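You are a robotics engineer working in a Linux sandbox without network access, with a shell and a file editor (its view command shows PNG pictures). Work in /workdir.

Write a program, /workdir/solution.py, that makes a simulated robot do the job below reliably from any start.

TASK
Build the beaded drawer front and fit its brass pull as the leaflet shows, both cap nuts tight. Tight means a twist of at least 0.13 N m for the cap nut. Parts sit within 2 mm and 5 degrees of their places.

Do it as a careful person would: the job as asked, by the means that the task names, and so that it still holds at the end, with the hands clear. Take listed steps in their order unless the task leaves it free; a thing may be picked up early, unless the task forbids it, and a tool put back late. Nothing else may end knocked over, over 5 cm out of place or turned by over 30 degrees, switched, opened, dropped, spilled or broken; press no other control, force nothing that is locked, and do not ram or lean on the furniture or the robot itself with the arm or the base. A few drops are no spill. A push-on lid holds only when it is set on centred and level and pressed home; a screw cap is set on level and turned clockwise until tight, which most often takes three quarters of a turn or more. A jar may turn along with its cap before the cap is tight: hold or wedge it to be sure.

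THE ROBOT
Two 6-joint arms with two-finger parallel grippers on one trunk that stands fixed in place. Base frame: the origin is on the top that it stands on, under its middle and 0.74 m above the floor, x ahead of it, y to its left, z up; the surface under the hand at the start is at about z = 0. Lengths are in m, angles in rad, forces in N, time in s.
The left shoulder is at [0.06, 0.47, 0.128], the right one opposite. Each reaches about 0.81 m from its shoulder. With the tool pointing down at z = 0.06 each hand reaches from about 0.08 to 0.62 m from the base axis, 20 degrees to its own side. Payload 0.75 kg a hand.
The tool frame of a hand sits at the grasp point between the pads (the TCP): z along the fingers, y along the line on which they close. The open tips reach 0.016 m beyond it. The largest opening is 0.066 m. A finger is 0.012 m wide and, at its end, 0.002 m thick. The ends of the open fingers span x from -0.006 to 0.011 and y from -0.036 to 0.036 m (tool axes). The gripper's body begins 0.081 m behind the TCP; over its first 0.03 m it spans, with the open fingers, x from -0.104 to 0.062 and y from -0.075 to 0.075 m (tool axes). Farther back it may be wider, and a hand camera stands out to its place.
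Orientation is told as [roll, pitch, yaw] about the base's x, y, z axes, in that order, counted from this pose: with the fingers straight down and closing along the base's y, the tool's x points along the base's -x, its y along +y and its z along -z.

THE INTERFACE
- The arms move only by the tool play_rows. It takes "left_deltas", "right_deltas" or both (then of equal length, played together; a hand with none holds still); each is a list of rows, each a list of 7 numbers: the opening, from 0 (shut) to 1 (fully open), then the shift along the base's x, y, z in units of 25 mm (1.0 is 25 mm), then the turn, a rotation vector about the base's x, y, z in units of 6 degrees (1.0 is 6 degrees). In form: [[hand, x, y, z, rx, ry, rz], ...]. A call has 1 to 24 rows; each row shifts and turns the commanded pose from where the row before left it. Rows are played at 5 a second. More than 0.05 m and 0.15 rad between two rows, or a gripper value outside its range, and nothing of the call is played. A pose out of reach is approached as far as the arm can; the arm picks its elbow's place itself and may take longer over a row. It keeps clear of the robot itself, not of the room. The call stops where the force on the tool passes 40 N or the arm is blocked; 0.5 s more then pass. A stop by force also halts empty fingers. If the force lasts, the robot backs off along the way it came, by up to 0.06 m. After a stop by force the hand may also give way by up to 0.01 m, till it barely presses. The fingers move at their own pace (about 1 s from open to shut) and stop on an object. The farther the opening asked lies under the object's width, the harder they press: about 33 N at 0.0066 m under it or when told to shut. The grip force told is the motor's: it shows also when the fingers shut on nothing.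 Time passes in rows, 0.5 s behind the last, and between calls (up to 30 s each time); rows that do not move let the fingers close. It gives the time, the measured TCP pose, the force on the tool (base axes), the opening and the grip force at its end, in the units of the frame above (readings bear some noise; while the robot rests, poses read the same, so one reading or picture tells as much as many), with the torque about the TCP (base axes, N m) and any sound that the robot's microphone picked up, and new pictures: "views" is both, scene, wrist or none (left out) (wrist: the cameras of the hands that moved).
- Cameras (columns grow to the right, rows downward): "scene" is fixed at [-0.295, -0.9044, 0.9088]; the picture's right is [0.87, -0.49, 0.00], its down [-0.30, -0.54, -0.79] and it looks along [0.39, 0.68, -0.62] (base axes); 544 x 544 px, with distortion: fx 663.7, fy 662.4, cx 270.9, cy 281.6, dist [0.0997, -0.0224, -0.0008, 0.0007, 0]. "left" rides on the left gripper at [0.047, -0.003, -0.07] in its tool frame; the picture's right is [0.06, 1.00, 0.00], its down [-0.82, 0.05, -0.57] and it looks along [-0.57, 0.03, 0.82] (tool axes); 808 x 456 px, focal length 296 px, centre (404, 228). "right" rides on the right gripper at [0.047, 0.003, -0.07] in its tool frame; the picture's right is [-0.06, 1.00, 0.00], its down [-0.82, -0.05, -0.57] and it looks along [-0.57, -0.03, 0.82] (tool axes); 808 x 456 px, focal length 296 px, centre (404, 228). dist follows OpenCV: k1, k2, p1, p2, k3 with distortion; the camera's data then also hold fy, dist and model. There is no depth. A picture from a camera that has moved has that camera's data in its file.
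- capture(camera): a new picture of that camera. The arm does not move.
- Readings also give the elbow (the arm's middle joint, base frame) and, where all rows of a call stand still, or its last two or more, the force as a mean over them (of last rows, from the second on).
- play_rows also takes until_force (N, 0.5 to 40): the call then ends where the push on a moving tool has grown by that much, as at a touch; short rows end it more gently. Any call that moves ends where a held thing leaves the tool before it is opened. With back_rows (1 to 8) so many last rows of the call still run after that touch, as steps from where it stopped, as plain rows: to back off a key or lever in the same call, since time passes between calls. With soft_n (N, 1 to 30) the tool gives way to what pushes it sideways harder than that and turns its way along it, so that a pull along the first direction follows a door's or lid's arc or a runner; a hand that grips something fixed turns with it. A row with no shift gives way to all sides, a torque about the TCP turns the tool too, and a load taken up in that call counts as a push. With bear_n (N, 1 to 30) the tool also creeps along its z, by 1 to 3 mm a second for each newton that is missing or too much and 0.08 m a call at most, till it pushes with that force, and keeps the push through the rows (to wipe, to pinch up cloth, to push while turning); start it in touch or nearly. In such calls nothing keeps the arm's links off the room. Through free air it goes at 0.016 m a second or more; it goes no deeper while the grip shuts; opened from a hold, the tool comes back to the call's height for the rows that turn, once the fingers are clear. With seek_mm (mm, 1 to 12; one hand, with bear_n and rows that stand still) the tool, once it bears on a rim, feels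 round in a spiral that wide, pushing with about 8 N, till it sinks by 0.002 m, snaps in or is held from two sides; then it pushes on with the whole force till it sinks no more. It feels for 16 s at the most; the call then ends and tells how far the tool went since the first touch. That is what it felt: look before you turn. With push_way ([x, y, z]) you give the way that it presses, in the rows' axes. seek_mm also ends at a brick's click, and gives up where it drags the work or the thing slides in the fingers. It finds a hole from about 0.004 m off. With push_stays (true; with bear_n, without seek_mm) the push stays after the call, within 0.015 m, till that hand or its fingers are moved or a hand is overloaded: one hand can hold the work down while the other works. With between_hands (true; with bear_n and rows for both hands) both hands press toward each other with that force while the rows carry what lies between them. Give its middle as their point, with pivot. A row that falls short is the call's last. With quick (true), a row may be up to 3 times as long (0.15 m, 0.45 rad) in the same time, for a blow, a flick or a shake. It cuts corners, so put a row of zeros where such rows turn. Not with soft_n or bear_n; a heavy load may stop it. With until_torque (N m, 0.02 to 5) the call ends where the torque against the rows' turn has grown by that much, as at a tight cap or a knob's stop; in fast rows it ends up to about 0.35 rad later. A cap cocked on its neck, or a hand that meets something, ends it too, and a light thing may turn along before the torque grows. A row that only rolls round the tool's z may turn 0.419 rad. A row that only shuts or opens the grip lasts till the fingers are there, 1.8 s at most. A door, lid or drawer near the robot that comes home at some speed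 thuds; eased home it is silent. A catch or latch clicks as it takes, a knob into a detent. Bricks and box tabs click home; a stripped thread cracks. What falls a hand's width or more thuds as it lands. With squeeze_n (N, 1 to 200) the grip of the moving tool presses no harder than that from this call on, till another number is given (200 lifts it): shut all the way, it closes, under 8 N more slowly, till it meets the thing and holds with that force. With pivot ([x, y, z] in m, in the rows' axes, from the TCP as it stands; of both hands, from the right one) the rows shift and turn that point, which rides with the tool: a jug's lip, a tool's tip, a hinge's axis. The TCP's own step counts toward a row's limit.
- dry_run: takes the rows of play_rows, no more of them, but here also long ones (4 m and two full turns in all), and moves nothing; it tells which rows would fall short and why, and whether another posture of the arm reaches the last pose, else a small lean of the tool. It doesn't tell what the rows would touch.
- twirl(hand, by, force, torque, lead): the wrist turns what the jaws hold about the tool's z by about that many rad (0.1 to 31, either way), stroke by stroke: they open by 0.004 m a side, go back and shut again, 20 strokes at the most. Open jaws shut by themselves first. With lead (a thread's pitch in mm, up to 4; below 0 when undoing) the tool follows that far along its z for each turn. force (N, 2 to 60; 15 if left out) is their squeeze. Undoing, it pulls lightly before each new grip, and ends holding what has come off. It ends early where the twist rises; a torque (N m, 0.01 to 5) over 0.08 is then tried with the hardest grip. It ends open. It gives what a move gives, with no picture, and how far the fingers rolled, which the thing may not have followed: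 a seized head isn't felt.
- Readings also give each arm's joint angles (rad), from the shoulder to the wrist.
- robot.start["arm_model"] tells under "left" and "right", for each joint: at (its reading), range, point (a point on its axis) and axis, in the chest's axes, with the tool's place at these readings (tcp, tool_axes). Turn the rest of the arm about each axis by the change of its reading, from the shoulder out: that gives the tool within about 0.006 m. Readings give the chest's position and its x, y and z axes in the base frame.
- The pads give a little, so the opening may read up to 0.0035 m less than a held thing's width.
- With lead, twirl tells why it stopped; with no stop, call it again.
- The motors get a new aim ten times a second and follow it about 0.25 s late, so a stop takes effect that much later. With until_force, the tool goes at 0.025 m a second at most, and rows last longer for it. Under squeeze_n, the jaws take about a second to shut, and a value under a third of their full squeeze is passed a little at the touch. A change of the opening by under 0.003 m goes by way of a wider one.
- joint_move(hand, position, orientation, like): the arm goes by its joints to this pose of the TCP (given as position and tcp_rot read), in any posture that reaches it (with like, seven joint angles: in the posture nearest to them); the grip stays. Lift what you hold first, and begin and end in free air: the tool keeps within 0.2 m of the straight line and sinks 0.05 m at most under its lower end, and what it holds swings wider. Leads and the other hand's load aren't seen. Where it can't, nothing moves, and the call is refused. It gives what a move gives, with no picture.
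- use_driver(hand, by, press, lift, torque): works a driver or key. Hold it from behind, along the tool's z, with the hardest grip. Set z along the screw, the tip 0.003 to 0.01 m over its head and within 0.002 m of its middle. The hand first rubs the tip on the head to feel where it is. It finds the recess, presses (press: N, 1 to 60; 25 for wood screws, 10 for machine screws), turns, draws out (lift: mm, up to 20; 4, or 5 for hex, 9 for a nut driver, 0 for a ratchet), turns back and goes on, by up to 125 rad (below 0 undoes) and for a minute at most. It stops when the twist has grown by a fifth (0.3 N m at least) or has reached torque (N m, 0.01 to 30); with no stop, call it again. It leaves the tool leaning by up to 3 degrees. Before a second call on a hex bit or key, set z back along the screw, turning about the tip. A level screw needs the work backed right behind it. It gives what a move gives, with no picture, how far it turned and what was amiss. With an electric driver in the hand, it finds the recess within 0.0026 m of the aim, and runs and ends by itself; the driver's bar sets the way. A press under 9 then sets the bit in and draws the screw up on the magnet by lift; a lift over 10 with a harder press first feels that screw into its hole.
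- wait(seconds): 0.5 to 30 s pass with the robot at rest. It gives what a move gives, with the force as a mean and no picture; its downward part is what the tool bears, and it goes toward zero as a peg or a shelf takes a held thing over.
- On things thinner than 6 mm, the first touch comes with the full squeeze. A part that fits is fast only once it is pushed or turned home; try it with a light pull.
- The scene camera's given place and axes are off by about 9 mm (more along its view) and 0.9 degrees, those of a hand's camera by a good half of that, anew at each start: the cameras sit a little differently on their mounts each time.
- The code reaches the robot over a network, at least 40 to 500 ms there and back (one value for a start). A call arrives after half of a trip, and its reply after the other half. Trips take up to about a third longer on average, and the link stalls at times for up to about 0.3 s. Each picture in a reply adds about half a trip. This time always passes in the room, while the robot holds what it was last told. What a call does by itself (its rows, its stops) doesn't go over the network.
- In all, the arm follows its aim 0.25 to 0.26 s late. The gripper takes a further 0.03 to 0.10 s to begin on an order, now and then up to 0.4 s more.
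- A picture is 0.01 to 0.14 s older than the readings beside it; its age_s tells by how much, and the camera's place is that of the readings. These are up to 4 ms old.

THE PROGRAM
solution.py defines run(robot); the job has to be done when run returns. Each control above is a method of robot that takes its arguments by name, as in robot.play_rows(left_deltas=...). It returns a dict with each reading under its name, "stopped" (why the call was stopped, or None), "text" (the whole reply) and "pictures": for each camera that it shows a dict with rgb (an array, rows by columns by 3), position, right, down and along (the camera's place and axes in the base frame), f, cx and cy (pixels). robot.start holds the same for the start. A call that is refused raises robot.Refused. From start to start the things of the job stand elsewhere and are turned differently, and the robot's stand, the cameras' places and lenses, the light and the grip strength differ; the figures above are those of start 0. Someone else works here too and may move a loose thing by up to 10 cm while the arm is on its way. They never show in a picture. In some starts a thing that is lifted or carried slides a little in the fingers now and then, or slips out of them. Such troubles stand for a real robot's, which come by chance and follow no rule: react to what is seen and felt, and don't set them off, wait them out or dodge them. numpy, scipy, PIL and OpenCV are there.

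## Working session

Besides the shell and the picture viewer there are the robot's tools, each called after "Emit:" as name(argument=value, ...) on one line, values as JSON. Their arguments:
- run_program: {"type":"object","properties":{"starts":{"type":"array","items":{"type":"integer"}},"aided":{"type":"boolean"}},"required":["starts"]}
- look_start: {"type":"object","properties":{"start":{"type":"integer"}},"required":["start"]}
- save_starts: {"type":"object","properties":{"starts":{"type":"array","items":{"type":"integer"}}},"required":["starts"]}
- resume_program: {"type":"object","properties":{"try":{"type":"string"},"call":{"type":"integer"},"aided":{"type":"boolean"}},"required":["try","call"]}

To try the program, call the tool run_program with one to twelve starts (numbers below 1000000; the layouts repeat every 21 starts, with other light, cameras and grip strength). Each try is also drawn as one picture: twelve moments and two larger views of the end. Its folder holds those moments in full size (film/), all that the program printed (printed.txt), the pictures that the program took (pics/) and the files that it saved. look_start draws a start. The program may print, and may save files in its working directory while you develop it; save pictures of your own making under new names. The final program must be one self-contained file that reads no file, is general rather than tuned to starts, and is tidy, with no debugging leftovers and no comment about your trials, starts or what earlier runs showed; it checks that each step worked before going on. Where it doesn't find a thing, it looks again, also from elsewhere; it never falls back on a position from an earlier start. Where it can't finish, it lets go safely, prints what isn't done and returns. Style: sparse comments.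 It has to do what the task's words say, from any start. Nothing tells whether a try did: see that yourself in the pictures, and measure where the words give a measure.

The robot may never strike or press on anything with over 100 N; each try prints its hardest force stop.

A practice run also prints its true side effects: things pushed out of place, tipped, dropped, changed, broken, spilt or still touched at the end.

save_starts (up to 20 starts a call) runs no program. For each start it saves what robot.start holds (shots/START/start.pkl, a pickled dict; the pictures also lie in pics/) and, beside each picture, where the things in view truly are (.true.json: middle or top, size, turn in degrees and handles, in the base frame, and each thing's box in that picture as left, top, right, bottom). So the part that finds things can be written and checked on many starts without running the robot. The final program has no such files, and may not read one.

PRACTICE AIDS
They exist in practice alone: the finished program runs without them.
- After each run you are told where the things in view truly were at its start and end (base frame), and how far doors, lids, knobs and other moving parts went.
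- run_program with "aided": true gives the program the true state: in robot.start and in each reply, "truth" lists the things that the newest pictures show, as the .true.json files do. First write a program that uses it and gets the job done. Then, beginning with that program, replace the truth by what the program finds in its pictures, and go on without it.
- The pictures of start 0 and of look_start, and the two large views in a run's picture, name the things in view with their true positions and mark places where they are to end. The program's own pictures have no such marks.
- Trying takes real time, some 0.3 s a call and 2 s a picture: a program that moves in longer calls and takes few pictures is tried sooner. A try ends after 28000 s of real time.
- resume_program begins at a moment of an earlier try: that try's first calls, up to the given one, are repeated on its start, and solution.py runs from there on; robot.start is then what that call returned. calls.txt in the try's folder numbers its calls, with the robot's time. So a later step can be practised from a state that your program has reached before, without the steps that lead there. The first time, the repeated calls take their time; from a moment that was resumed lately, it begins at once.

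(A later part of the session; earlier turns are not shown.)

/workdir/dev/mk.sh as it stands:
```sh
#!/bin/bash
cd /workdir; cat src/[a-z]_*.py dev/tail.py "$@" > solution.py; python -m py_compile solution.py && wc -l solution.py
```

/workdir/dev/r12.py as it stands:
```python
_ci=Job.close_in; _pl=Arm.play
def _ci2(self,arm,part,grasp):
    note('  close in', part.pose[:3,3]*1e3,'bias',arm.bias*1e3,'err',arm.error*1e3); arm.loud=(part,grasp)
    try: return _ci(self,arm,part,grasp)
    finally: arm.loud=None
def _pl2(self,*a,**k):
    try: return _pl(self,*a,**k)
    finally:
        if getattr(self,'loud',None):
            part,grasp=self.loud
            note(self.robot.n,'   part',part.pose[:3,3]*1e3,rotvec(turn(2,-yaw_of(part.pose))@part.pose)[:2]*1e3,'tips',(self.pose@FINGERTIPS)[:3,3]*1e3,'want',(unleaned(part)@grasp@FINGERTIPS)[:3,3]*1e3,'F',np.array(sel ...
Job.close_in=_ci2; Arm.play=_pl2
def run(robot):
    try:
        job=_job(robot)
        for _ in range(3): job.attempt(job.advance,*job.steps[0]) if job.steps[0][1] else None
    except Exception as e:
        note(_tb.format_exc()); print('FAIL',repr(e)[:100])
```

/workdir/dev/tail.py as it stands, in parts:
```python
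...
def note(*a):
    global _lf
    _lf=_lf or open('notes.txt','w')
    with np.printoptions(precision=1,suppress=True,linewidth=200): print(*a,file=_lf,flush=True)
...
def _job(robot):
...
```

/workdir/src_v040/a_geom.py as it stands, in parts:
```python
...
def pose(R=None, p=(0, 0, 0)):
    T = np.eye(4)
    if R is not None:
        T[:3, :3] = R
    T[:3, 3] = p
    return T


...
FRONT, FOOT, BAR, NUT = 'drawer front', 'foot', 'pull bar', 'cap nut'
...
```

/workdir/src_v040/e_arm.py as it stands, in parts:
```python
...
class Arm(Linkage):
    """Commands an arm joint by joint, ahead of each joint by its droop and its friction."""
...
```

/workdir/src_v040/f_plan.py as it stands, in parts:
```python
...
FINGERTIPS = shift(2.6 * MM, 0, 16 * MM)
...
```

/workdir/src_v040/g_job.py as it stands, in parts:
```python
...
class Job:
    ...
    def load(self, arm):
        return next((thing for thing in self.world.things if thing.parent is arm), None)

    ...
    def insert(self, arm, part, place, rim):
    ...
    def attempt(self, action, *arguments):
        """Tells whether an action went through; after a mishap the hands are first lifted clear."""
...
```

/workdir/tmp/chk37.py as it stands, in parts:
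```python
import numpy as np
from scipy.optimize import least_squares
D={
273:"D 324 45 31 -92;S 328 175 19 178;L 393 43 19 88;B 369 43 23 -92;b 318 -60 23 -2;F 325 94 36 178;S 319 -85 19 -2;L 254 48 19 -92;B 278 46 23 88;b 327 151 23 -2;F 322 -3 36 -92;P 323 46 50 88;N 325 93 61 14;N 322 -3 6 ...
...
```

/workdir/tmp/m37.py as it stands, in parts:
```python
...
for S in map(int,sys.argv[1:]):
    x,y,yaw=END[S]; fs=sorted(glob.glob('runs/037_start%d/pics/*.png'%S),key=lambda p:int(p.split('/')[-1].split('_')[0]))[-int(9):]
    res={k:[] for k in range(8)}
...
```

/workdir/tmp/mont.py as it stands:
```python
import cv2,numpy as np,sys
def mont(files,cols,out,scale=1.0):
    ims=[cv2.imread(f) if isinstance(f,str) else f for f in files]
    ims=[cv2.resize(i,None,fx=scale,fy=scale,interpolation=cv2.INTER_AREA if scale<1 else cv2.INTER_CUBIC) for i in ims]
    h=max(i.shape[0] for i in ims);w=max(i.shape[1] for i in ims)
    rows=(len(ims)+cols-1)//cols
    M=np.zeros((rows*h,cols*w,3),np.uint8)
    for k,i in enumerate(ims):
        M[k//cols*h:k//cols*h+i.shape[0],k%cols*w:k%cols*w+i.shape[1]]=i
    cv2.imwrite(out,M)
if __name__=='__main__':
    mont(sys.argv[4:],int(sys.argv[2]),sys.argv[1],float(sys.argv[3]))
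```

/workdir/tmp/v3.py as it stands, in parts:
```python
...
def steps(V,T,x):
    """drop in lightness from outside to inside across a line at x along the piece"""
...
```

View /workdir/tmp/a.png

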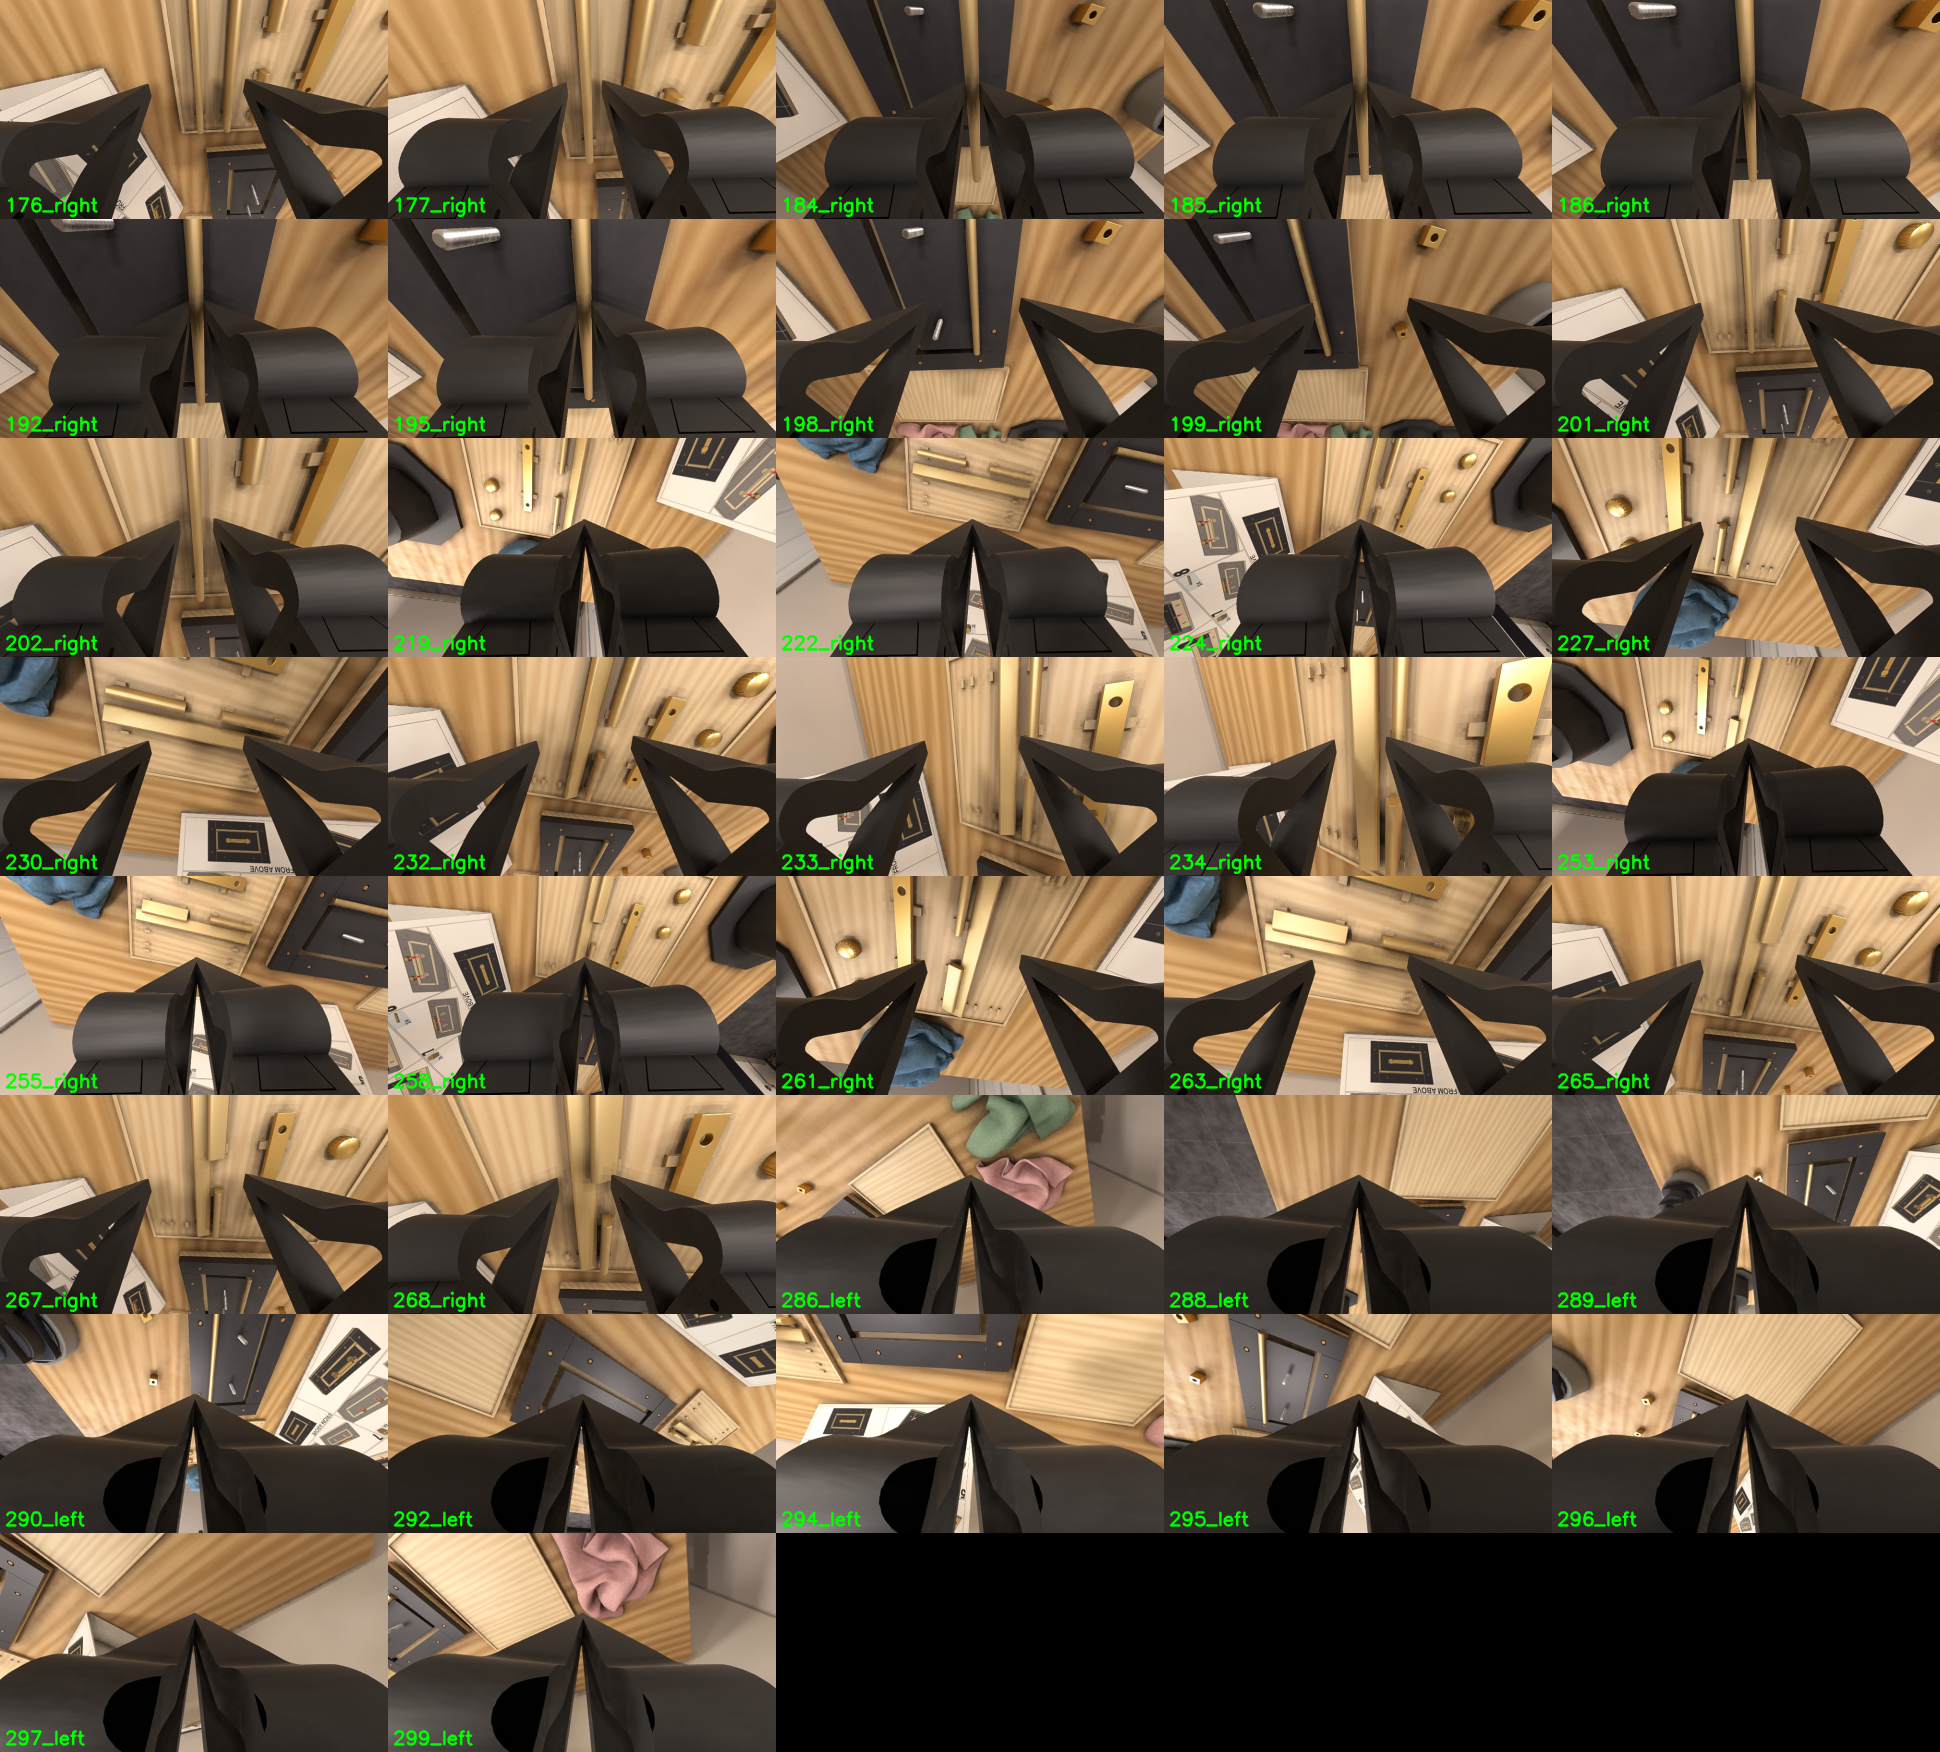

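View /workdir/tmp/b.png

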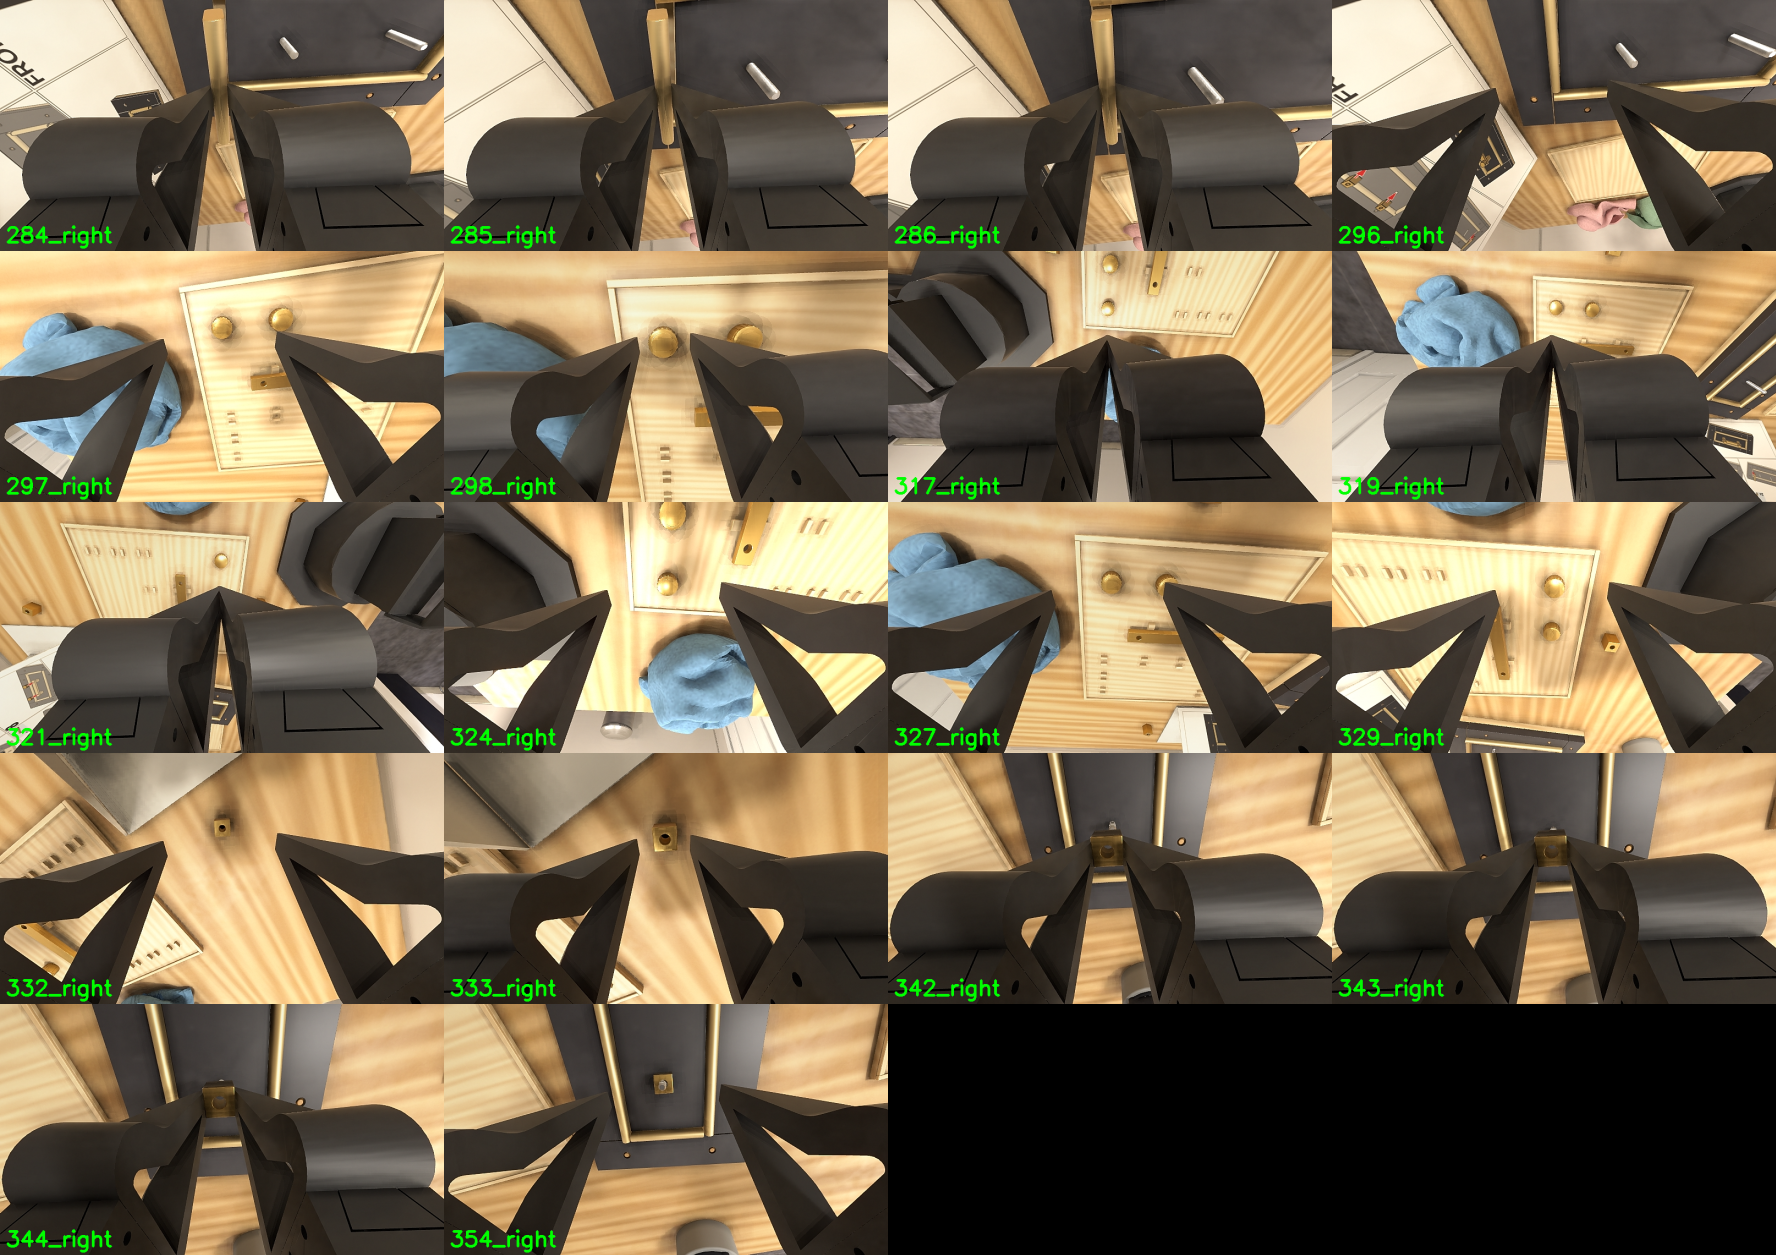

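```bash
cd /workdir; export OMP_NUM_THREADS=1; grep -v play_rows runs/040_start293/calls.txt | tr '\n' ';'; echo; python - <<'E'
import glob,json,sys,cv2,numpy as np
sys.path.insert(0,'/workdir/tmp')
from mont import mont
fs=sorted(glob.glob('runs/040_start293/pics/*.png'),key=lambda p:int(p.split('/')[-1].split('_')[0]))
n=[int(f.split('/')[-1].split('_')[0]) for f in fs]; ims=[]
for k,f in enumerate(fs[:-1]):
    p=json.load(open(f[:-4]+'.json'))
    if 280<n[k]<900 and n[k+1]-n[k]>8 and p['position'][2]<.16:
        i=cv2.imread(f)[20:330,180:630].copy(); cv2.putText(i,f.split('/')[-1][:-4],(10,300),0,1,(0,255,0),2); ims.append(i)
mont(ims,5,'tmp/a.png',.75); print(len(ims))
E
python - <<'E'
src=open('/workdir/tmp/chk37.py').read()
head=src[:src.index('D={')] if 'D={' in src else 'import numpy as np\nfrom scipy.optimize import least_squares\n'
D={293:"D 325 -38 31 -13;S 198 -8 19 -103;L 309 -106 19 167;B 314 -82 23 -13;b 222 -15 23 -103;F 372 -49 36 -103;S 452 -67 19 77;L 341 30 19 -13;B 335 6 23 -13;b 428 -62 23 77;F 278 -27 36 -13;P 324 -38 50 -13;N 278 -27 61 72;N 372 -49 61 25",
294:"D 322 54 31 -92;S 325 184 19 178;L 392 51 19 88;B 277 55 23 -92;b 319 -52 23 -2;F 323 101 36 178;S 318 -76 19 -2;L 251 56 19 -92;B 367 53 23 88;b 325 159 23 -2;F 321 6 36 -92;P 321 54 50 88;N 320 6 61 9;N 323 102 61 -139",
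295:"D 335 -56 31 -180;S 205 -56 19 -90;L 335 -125 19 0;B 335 -100 23 0;b 230 -55 23 -90;F 383 -56 36 -180;S 465 -55 19 90;L 335 15 19 0;B 334 -10 23 0;b 440 -56 23 90;F 287 -56 36 -180;P 335 -56 50 0;N 287 -56 61 -14;N 383 -55 61 77",
296:"D 333 146 31 -89;S 335 16 19 -179;L 403 148 19 91;B 378 147 23 -89;b 331 252 23 -179;F 332 195 36 -179;S 331 276 19 1;L 263 145 19 -89;B 288 145 23 -89;b 333 41 23 1;F 334 98 36 91;P 333 146 50 91;N 332 194 61 152;N 334 98 61 -103",
297:"D 350 110 31 -92;S 346 -20 19 178;L 421 108 19 88;B 396 109 23 -91;b 353 215 23 -2;F 349 63 36 -2;S 354 240 19 -2;L 280 112 19 -92;B 305 111 23 88;b 347 5 23 -1;F 352 158 36 -91;P 351 111 50 88;N 352 158 61 87;N 349 62 61 -154",
298:"D 321 -26 31 -90;S 321 105 19 0;L 391 -26 19 90;B 275 -25 23 -90;b 319 -131 23 0;F 320 -73 36 180;S 321 -156 19 -180;L 251 -26 19 90;B 366 -25 23 90;b 321 80 23 0;F 321 22 36 0;P 321 -26 50 90;N 321 -74 61 24;N 321 22 61 17",
299:"D 326 1 31 -89;S 327 -129 19 1;L 396 1 19 91;B 280 -1 23 91;b 326 -105 23 -179;F 327 -47 36 90;S 325 131 19 -180;L 256 0 19 -89;B 370 0 23 90;b 324 106 23 0;F 325 48 36 -90;P 326 1 50 90;N 326 -47 61 46;N 325 49 61 -163",
301:"D 320 111 31 -91;S 318 -19 19 179;L 390 110 19 89;B 365 111 23 -91;b 319 6 23 179;F 319 63 36 -91;S 321 241 19 -1;L 249 112 19 -91;B 274 111 23 89;b 321 216 23 -1;F 320 158 36 0;P 319 111 50 89;N 320 159 61 -170;N 319 63 61 -122",
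302:"D 350 48 31 -92;S 345 -82 19 178;L 420 46 19 -92;B 304 49 23 -92;b 345 -57 23 -2;F 351 95 36 -1;S 354 178 19 178;L 280 50 19 -92;B 395 46 23 88;b 352 153 23 -2;F 348 0 36 178;P 349 48 50 88;N 351 96 61 89;N 348 0 61 -8",
303:"D 326 163 31 -90;S 325 33 19 179;L 256 164 19 -91;B 371 163 23 -91;b 326 268 23 180;F 327 211 36 -91;S 327 293 19 0;L 396 162 19 -91;B 281 164 23 -91;b 324 58 23 0;F 325 115 36 -91;P 326 163 50 89;N 326 211 61 28;N 325 115 61 173",
314:"D 325 -38 31 -14;S 199 -7 19 -104;L 308 -106 19 166;B 315 -82 23 -14;b 427 -64 23 77;F 278 -27 36 76;S 452 -69 19 76;L 342 30 19 -14;B 335 6 23 -14;b 223 -12 23 -104;F 371 -49 36 -104;P 326 -39 50 -14;N 278 -27 61 48;N 372 -50 61 42"}
exec('import numpy as np\nfrom scipy.optimize import least_squares\n'+src[src.index('G=dict'):])
E
```

```text
1 3.2 s joint_move;2 4.5 s joint_move;242 596.8 s dry_run;243 597.1 s dry_run;257 625.1 s joint_move;262 631.8 s joint_move;277 688.8 s dry_run;278 689.1 s dry_run;291 711.0 s joint_move;296 717.5 s joint_move;297 717.8 s dry_run;298 718.1 s dry_run;358 907.5 s joint_move;363 914.3 s joint_move;402 1058.3 s joint_move;407 1065.5 s joint_move;441 1194.5 s joint_move;446 1201.0 s joint_move;459 1221.3 s joint_move;464 1228.0 s joint_move;503 1367.3 s joint_move;508 1373.8 s joint_move;547 1518.3 s joint_move;552 1525.0 s joint_move;591 1673.0 s joint_move;596 1679.8 s joint_move;635 1819.8 s joint_move;640 1826.4 s joint_move;679 1967.8 s joint_move;684 1974.3 s joint_move;843 2351.5 s joint_move;944 2539.1 s joint_move;
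16
293 13 parts; worst 1.2 mm (b), as rounded 1.0; worst turn 0.1 deg; z 0
294 13 parts; worst 1.0 mm (b), as rounded 1.5; worst turn 0.3 deg; z 0
295 13 parts; worst 1.0 mm (B), as rounded 1.4; worst turn 0.2 deg; z 0
296 13 parts; worst 1.8 mm (b), as rounded 1.8; worst turn 0.0 deg; z 0
297 13 parts; worst 1.2 mm (P), as rounded 1.4; worst turn 0.7 deg; z 0
298 13 parts; worst 2.0 mm (b), as rounded 2.0; worst turn 0.0 deg; z 0
299 13 parts; worst 1.7 mm (B), as rounded 2.1; worst turn 0.5 deg; z 0
301 13 parts; worst 1.0 mm (F), as rounded 1.3; worst turn 0.7 deg; z 0
302 13 parts; worst 1.2 mm (b), as rounded 1.7; worst turn 0.9 deg; z 0
303 13 parts; worst 0.9 mm (b), as rounded 2.0; worst turn 0.5 deg; z 0
314 13 parts; worst 1.2 mm (P), as rounded 1.4; worst turn 0.8 deg; z 0
```

View /workdir/tmp/a.png

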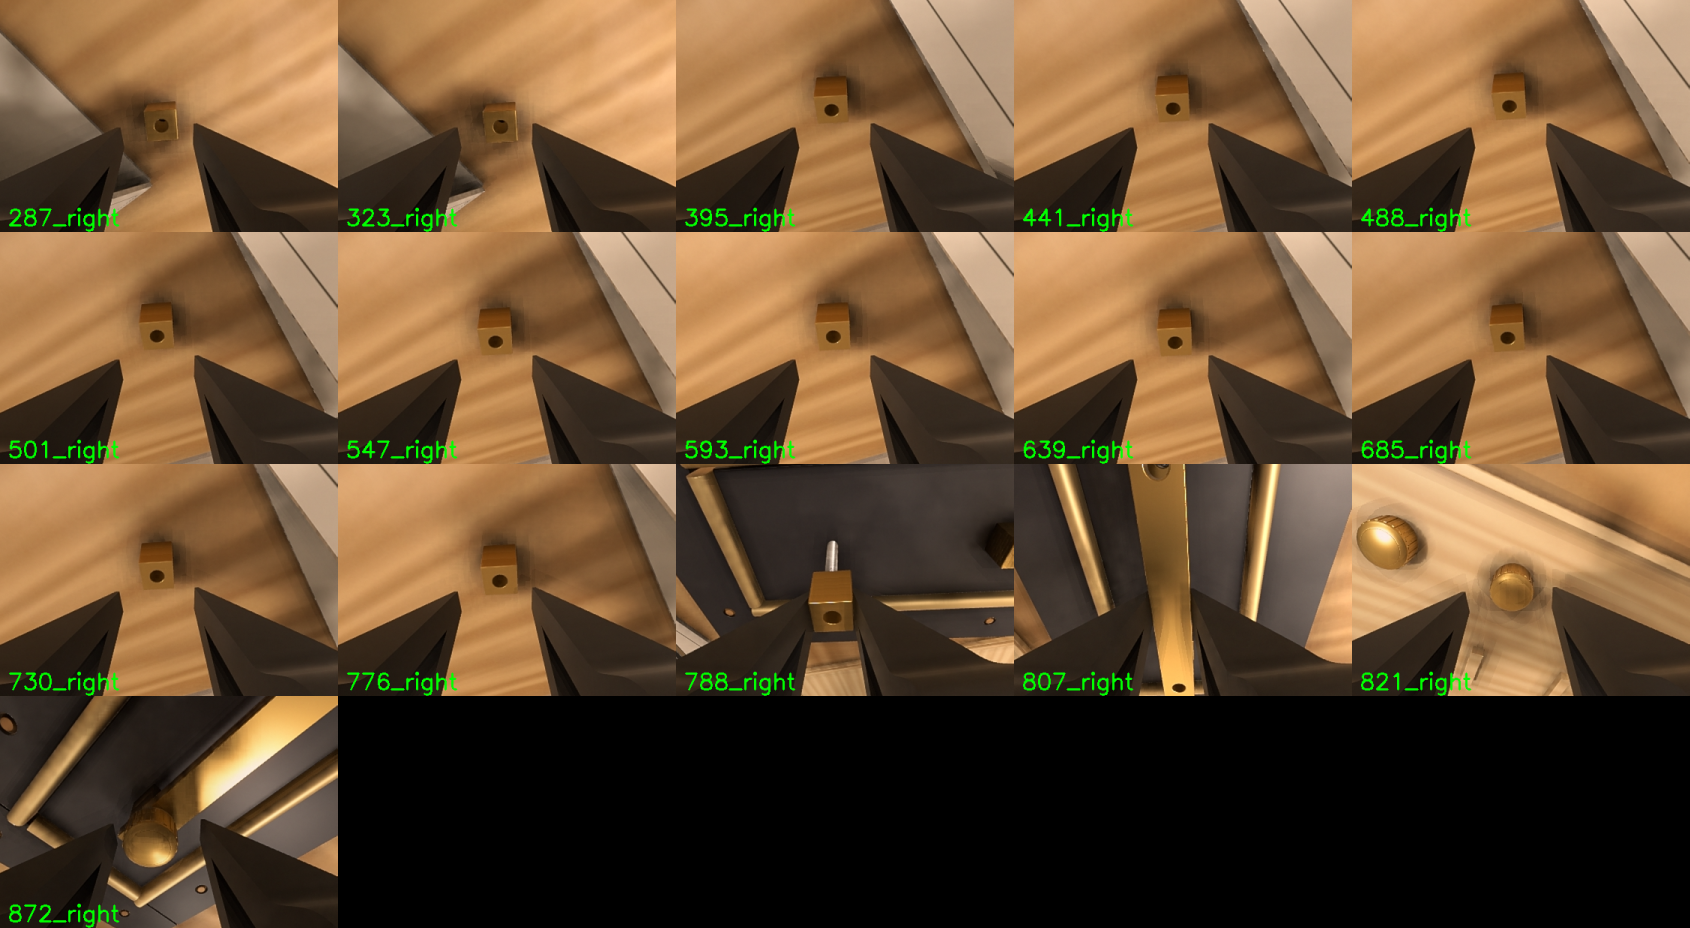

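```bash
cd /workdir; export OMP_NUM_THREADS=1; python - <<'E'
s=open('dev/r12.py').read(); s=s[:s.index('def run(robot)')]
s+='''_gr=Job.grip; _sg=Arm.set_grip
def _sg2(self,width,picture=False):
    _sg(self,width,picture or (width==0 and getattr(self,'snap',False)))
    note(self.robot.n,'   grip %.1f -> %.1f'%(width*1e3,self.width*1e3),'force',self.reply[self.side+'_grasp_force'],'F',np.array(self.reply[self.side+'_ft_force']),'tips',(self.pose@FINGERTIPS)[:3,3]*1e3)
def _gr2(self,arm,part,grasp):
    arm.snap=part.kind==FOOT
    try: return _gr(self,arm,part,grasp)
    finally: arm.snap=False
Job.grip=_gr2; Arm.set_grip=_sg2
def run(robot):
    try:
        job=_job(robot); feet=0
        for _ in range(30):
            if not job.steps[0][1]: job.steps.pop(0)
            feet+=job.steps[0][0]==FOOT
            if feet>4 or job.steps[0][0]==BAR: break
            job.attempt(job.advance,*job.steps[0])
    except Exception as e:
        note(_tb.format_exc()); print('FAIL',repr(e)[:100])
'''
open('dev/r13.py','w').write(s)
E
dev/mk.sh dev/r13.py
sed -e 's/^END=.*/END={298:(321,-26,-90),296:(333,146,-89),299:(326,1,-89.5)}/' -e 's/037_start/040_start/' tmp/m37.py > tmp/m40.py; (timeout 400 python tmp/m40.py 298 296 > tmp/o0.txt 2>&1 &)
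```

```text
2256 solution.py
```

Emit:
run_program(starts=[293], aided=true)

```text
start 293: the program ran to its end; ended at 960 s after 374 calls; force stops 0; side effects: beaded leaflet is still touched; picture: runs/041_start293/film.png
truly, at the start (base frame, m): drawer front middle [0.335, -0.025, 0.031], turned -13.0 degrees; short frame piece middle [0.255, 0.245, 0.013], turned -90.0 degrees; long frame piece middle [0.395, 0.245, 0.013], turned -90.0 degrees; long bead middle [0.468, -0.355, 0.017], turned -90.0 degrees; short bead middle [0.388, -0.295, 0.017], turned -90.0 degrees; pull foot middle [0.622, -0.333, 0.01], turned 152.0 degrees; short frame piece middle [0.146, 0.26, 0.007], turned 85.0 degrees; long frame piece middle [0.465, 0.245, 0.013], turned -90.0 degrees; long bead middle [0.428, -0.355, 0.017], turned -90.0 degrees; short bead middle [0.388, -0.415, 0.017], turned -90.0 degrees; pull foot middle [0.181, -0.367, 0.01], turned 174.0 degrees; pull bar middle [0.33, -0.355, 0.017], turned -90.0 degrees; cap nut middle [0.262, -0.383, 0.013], turned -90.0 degrees; cap nut middle [0.262, -0.443, 0.013], turned -90.0 degrees; bead board middle [0.36, -0.355, 0.007], turned -90.0 degrees; frame board middle [0.36, 0.245, 0.005], turned -90.0 degrees
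truly, at the end (base frame, m): drawer front middle [0.336, -0.026, 0.031], turned -13.0 degrees; short frame piece middle [0.209, 0.003, 0.019], turned -103.0 degrees; long frame piece middle [0.32, -0.094, 0.019], turned 167.0 degrees; long bead middle [0.327, -0.07, 0.023], turned -13.0 degrees; short bead middle [0.439, -0.05, 0.023], turned 77.0 degrees; pull foot middle [0.622, -0.333, 0.01], turned 152.0 degrees; short frame piece middle [0.463, -0.055, 0.019], turned 77.0 degrees; long frame piece middle [0.352, 0.042, 0.019], turned -13.0 degrees; long bead middle [0.345, 0.018, 0.023], turned -13.0 degrees; short bead middle [0.233, -0.002, 0.023], turned -103.0 degrees; pull foot middle [0.289, -0.015, 0.036], turned -104.0 degrees; pull bar middle [0.329, -0.355, 0.017], turned -90.0 degrees; cap nut middle [0.261, -0.384, 0.013], turned -90.0 degrees; cap nut middle [0.262, -0.443, 0.013], turned -90.0 degrees; fingertip towel middle [0.28, 0.51, 0.023]; drawer front leaflet middle [0.655, -0.071, 0.134], turned -82.0 degrees
Trying again: the grip missed the foot.
Trying again: the grip missed the foot.
Trying again: the grip missed the foot.
```

```bash
cd /workdir; cp final_040.py solution.py; cat tmp/o0.txt; f=$(ls -d runs/04[1-9]_start293 | tail -1); n=$(grep -n 'pick foot' $f/notes.txt | head -1 | cut -d: -f1); tail -n +$n $f/notes.txt | cut -c1-230 | head -90; grep 'grip 0.0' $f/notes.txt | cut -c1-60
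```

```text
298 bead at x=-105 [[0.5, 0.3, 0.2], [0.4, 0.3, 0.2], [0.3, 0.3, 0.2], [0.4, 0.3, 0.2], [0.1, 0.2, 0.2], [-1.1, 0.1, 0.3], [-0.8, -0.0, 0.3], [-0.4, 0.1, 0.3]]
298 bead at x=105 [[-1.0, 0.1, 0.4], [-1.0, 0.1, 0.4], [2.1, -0.1, 0.3], [-1.2, 0.3, 0.3]]
296 bead at x=-105 [[-0.0, 0.5, 0.3], [0.6, 0.3, 0.3], [0.3, 0.3, 0.3], [-0.8, 0.2, 0.3], [-0.2, 0.5, 0.3], [-0.2, 0.1, 0.3], [-0.3, -0.0, 0.3], [-1.3, -0.0, 0.3], [0.3, 0.3, 0.3]]
296 bead at x=105 [[-1.3, -0.1, 0.1], [-1.4, -0.2, 0.1], [-1.3, -0.2, 0.1], [-1.2, 0.0, 0.1], [-2.3, -0.3, 0.1], [-2.2, 0.1, 0.3], [-2.3, 0.2, 0.3], [-1.3, 0.0, 0.4], [2.1, 0.0, 0.3]]
259 pick foot right cost 0.4 [ 618.1 -336.9    3.3] tilt -10 x 0 
  close in [ 618.1 -336.9    3.3] bias [-0.5 -3.3  3.  -1.6  0.3  1.6] err [ 13.2   4.1  -0.2 -53.9   5.5 -36.9   0.   -5.    6.2   0.    7.9   0.   -0.    0.2   0.    0.1   0.2  -0.2]
262    part [ 620.2 -336.9   -1.8] [-0.9  0.7] tips [ 619.7 -336.    36.8] want [ 620.2 -336.9    6.7] F [-7.5 -1.7  3.7] bias [-0.5 -3.3  3.  -1.6  0.3  1.6]
263    part [ 619.8 -336.6   -4.5] [-0.7  1.4] tips [ 624.  -335.    31.3] want [ 619.8 -336.6    4. ] F [-9.9 -2.  25.3] bias [-0.5 -0.9  0.6 -1.5  0.9  1.1]
264    part [ 619.8 -336.6   -4.5] [-0.7  1.4] tips [ 624.5 -335.7   30.3] want [ 619.8 -336.6    4. ] F [-25.2  -7.6  20.7] bias [-0.5 -0.9  0.6 -1.5  0.9  1.1]
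265    part [ 619.8 -336.6   -4.5] [-0.7  1.4] tips [ 625.1 -335.5   30.2] want [ 619.8 -336.6    4. ] F [-24.4  -6.9  19.3] bias [-0.5 -0.9  0.6 -1.5  0.9  1.1]
266    part [ 619.8 -336.6   -4.5] [-0.7  1.4] tips [ 625.2 -335.4   30.3] want [ 619.8 -336.6    4. ] F [-19.6  -6.1  19.8] bias [-0.5 -0.9  0.6 -1.5  0.9  1.1]
267    part [ 619.8 -336.6   -4.5] [-0.7  1.4] tips [ 625.4 -335.3   30.3] want [ 619.8 -336.6    4. ] F [-11.9  -4.1  19.9] bias [-0.5 -0.9  0.6 -1.5  0.9  1.1]
268    grip 0.0 -> 0.0 force 16.0 F [2.8 1.1 1.9] tips [ 625.3 -335.1   30.6]
269    grip 31.0 -> 30.5 force 0.1 F [2.3 0.9 0.4] tips [ 625.4 -335.4   30.7]
269 TROUBLE the grip missed the foot 
271    grip 74.1 -> 66.1 force 0.1 F [-0.7 -0.8 -4.2] tips [278.7 475.9 251.5]
275    grip 38.8 -> 38.6 force 0.0 F [-5.4 -2.3 -0.6] tips [ 625.4 -336.4   30.9]
278 t 678 cpu 52 -----
  examine foot 0 1.00 [ 621.3 -337.9   -3.9] lean 0
293    GUARD dry_run every row is in reach
294    GUARD dry_run every row is in reach
294 pick foot right cost 0.5 [ 621.3 -337.9   -3.9] tilt -10 x 0 
  close in [ 621.3 -337.9   -3.9] bias [-0.3 -9.7  7.6 -0.1 -2.4 -1.5] err [ 12.9   4.   -0.5 -53.7   6.1 -37.6   0.   -4.7   5.5   0.    5.3   0.    0.    0.   -0.   -0.   -0.1  -0.1]
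296    part [ 620.  -337.1   -4.6] [2.2 2.3] tips [ 618.6 -335.8   28. ] want [ 620.  -337.     3.9] F [2.3 0.9 2.4] bias [-0.3 -9.7  7.6 -0.1 -2.4 -1.5]
297    part [ 619.9 -337.    -4.4] [8.7 2.9] tips [ 622.  -335.    26.2] want [ 619.9 -336.9    4.1] F [-20.8  -6.2  16.5] bias [-0.3 -7.6  5.2  0.2  0.  -1.9]
298    part [ 619.9 -337.    -4.4] [8.7 2.9] tips [ 623.2 -334.5   25.7] want [ 619.9 -336.9    4.1] F [-8.6 -3.  15.8] bias [-0.3 -7.6  5.2  0.2  0.  -1.9]
299    part [ 619.9 -337.    -4.4] [8.7 2.9] tips [ 623.5 -334.6   25.8] want [ 619.9 -336.9    4.1] F [-5.9 -2.4 16.4] bias [-0.3 -7.6  5.2  0.2  0.  -1.9]
300    part [ 619.9 -337.    -4.4] [8.7 2.9] tips [ 622.8 -334.6   25.7] want [ 619.9 -336.9    4.1] F [-23.4  -8.   13.8] bias [-0.3 -7.6  5.2  0.2  0.  -1.9]
301    part [ 619.9 -337.    -4.4] [8.7 2.9] tips [ 622.9 -334.5   25.8] want [ 619.9 -336.9    4.1] F [-20.4  -6.7  14.2] bias [-0.3 -7.6  5.2  0.2  0.  -1.9]
302    grip 0.0 -> 0.3 force 16.3 F [ 0.8 -0.5 -1.4] tips [ 621.5 -335.    26.4]
303    grip 31.0 -> 30.9 force 0.0 F [13.1  2.6  0.9] tips [ 621.6 -335.    26.6]
303 TROUBLE the grip missed the foot 
305    grip 74.1 -> 66.1 force 0.0 F [-3.4  1.3 -5.7] tips [276.2 470.9 257.8]
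309    grip 38.9 -> 38.8 force 0.0 F [-5.2 -3.1 -2.4] tips [ 619.9 -336.    26.7]
312 t 765 cpu 56 -----
313    GUARD dry_run every row is in reach
314    GUARD dry_run every row is in reach
314 pick foot right cost 1.8 [ 180.8 -369.8    2.2] tilt -30 x 0 
  close in [ 180.8 -369.8    2.2] bias [ 2.1 -7.1  4.1  1.5  1.8  1.8] err [ 12.9   4.1  -0.6 -53.6   6.2 -37.6   0.   -4.7   6.1   0.    5.4   0.    0.    0.    0.    0.   -0.    0. ]
317    part [ 180.6 -368.8   -2.9] [0. 0.] tips [ 178. -371.   30.] want [ 180.6 -368.8    6.6] F [0.6 0.  3.8] bias [ 2.1 -7.1  4.1  1.5  1.8  1.8]
318    part [ 180.8 -369.    -4.2] [-1.5 -0.1] tips [ 178.5 -370.8    5. ] want [ 180.8 -369.     5.3] F [1.4 0.3 3.1] bias [ 2.2 -9.   3.3 -0.2 -0.5  1.4]
319    part [ 180.8 -369.    -4.2] [-1.5 -0.1] tips [ 180.5 -368.8    5. ] want [ 180.8 -369.     5.3] F [-1.4 -1.1 -4.5] bias [  2.2 -10.    0.9  -0.6  -1.8  -0.6]
320    part [ 180.8 -369.    -4.2] [-1.5 -0.1] tips [ 181.1 -367.3    6.5] want [ 180.8 -369.     5.3] F [ 1.8  3.3 -3.5] bias [  1.5 -10.    1.8  -0.8  -2.3   0.1]
321    part [ 180.8 -369.    -4.2] [-1.5 -0.1] tips [ 180.1 -368.9    4.9] want [ 180.8 -369.     5.3] F [-0.3 -1.6  2.5] bias [ 1.5 -5.2  1.8 -1.3 -2.1  0.1]
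322    part [ 180.8 -369.    -4.2] [-1.5 -0.1] tips [ 180.3 -369.1    4.9] want [ 180.8 -369.     5.3] F [ 0.2  1.2 -0.9] bias [ 1.5 -7.   1.8 -1.6 -2.4  0.1]
323    grip 0.0 -> 15.2 force 20.9 F [ 0.3  1.3 -1. ] tips [ 180.5 -369.5    5.2]
  grasp [ 0.5  0.   0.4  0.2  4.1 -0.1]
324   put True [289.2 -17.8  26.2] w 15.2
  look 1.00 0.92 [0.  0.  6.7]
  look 1.00 0.96 [0.  0.  6.5]
  look 1.00 0.95 [0.  0.  6.4]
  hover [ 0.3  0.6 -0.5  2.6 -1.9 -3.8] sd [ 0.6  0.3  0.5 11.9 29.5  5.9]
  first [ 0.3 -1.4 -2.5  4.7 -0.2  2.7]
  push  [ -1.9  -5.8  31.3 -27.   22.3  11.4] 3
  push  [ -2.3  -6.2  30.4 -34.1  23.8   8.8] 3
  push  [ -0.5  -0.9  24.7 -10.4   6.4 -12.9] 2
  push  [-1.4 -0.7  4.5 -2.2  4.  -8. ] 2
  push  [-0.5 -0.5 -3.7 -7.6  1.9 -3.9] 2
336    grip 26.0 -> 26.3 force 0.1 F [-1.8 -6.2 -2.4] tips [288.2 -15.8  29.3]
  placed True [  0.5  -0.1  -2.5 -32.  -14.1  -7. ] 0.6 2.8
338 t 819 cpu 58 -----
  surveyed [('foot', [620.0, -337.0])]
365 pick foot right cost 0.5 [ 620.1 -336.6    0.2] tilt 10 x 0 
  close in [ 620.1 -336.6    0.2] bias [ 0.2  0.6 -3.  -0.7  2.3  0.8] err [ 12.7   6.2  -1.1 -53.1   6.8 -38.1   0.   -2.2   7.6   0.    6.7   0.    0.    0.   -0.   -0.    0.   -0. ]
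367    part [ 621.7 -338.    -2.9] [0.2 0. ] tips [ 623.2 -336.7   40.3] want [ 621.7 -338.     5.7] F [-4.9 -0.7 13.6] bias [ 0.2  0.6 -3.  -0.7  2.3  0.8]
368    part [ 622.  -338.1   -3.2] [ 0.5 -0. ] tips [ 627.8 -334.5   38.6] want [ 622.  -338.1    5.3] F [-26.5  -7.7  21.9] bias [ 0.2  0.6 -3.  -0.7  2.3  0.8]
369    part [ 622.  -338.1   -3.2] [ 0.5 -0. ] tips [ 628.1 -334.2   38.5] want [ 622.  -338.1    5.3] F [-29.9  -8.1  20.8] bias [ 0.2  0.6 -3.  -0.7  2.3  0.8]
370    part [ 622.  -338.1   -3.2] [ 0.5 -0. ] tips [ 628.7 -333.6   38.3] want [ 622.  -338.1    5.3] F [-15.5  -5.5  20.2] bias [ 0.2  0.6 -3.  -0.7  2.3  0.8]
371    part [ 622.  -338.1   -3.2] [ 0.5 -0. ] tips [ 628.6 -333.2   38.3] want [ 622.  -338.1    5.3] F [-24.9  -7.1  20.5] bias [ 0.2  0.6 -3.  -0.7  2.3  0.8]
372    part [ 622.  -338.1   -3.2] [ 0.5 -0. ] tips [ 628.1 -333.2   38.6] want [ 622.  -338.1    5.3] F [-28.   -7.4  21. ] bias [ 0.2  0.6 -3.  -0.7  2.3  0.8]
373    grip 0.0 -> 0.2 force 16.2 F [-15.5  -4.3  -0.5] tips [ 629.  -333.3   41.3]
374    grip 31.0 -> 31.0 force 0.1 F [-7.7 -2.1 -0.3] tips [ 630.  -333.2   43. ]
374 TROUBLE the grip missed the foot 
36    grip 0.0 -> 38.9 force 21.1 F [ 2.6 -1.4  0.8] tips [2
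79    grip 0.0 -> 39.4 force 21.1 F [-1.4 -0.8 -0.3] tips [1
103    grip 0.0 -> 39.1 force 20.5 F [1.4 4.9 1.3] tips [158
122    grip 0.0 -> 39.3 force 20.6 F [-4.4  2.5 -1.3] tips [
148    grip 0.0 -> 39.3 force 20.8 F [ 2.7 -2.6  0.6] tips [
170    grip 0.0 -> 8.2 force 20.7 F [ 0.8  0.1 -0.8] tips [ 
191    grip 0.0 -> 7.9 force 21.6 F [2.6 0.8 0.3] tips [ 427
219    grip 0.0 -> 8.1 force 20.8 F [-0.8 -0.2  1.4] tips [ 
241    grip 0.0 -> 7.8 force 20.8 F [2.  0.9 1. ] tips [ 386
268    grip 0.0 -> 0.0 force 16.0 F [2.8 1.1 1.9] tips [ 625
302    grip 0.0 -> 0.3 force 16.3 F [ 0.8 -0.5 -1.4] tips [ 
323    grip 0.0 -> 15.2 force 20.9 F [ 0.3  1.3 -1. ] tips [
373    grip 0.0 -> 0.2 force 16.2 F [-15.5  -4.3  -0.5] tips
```

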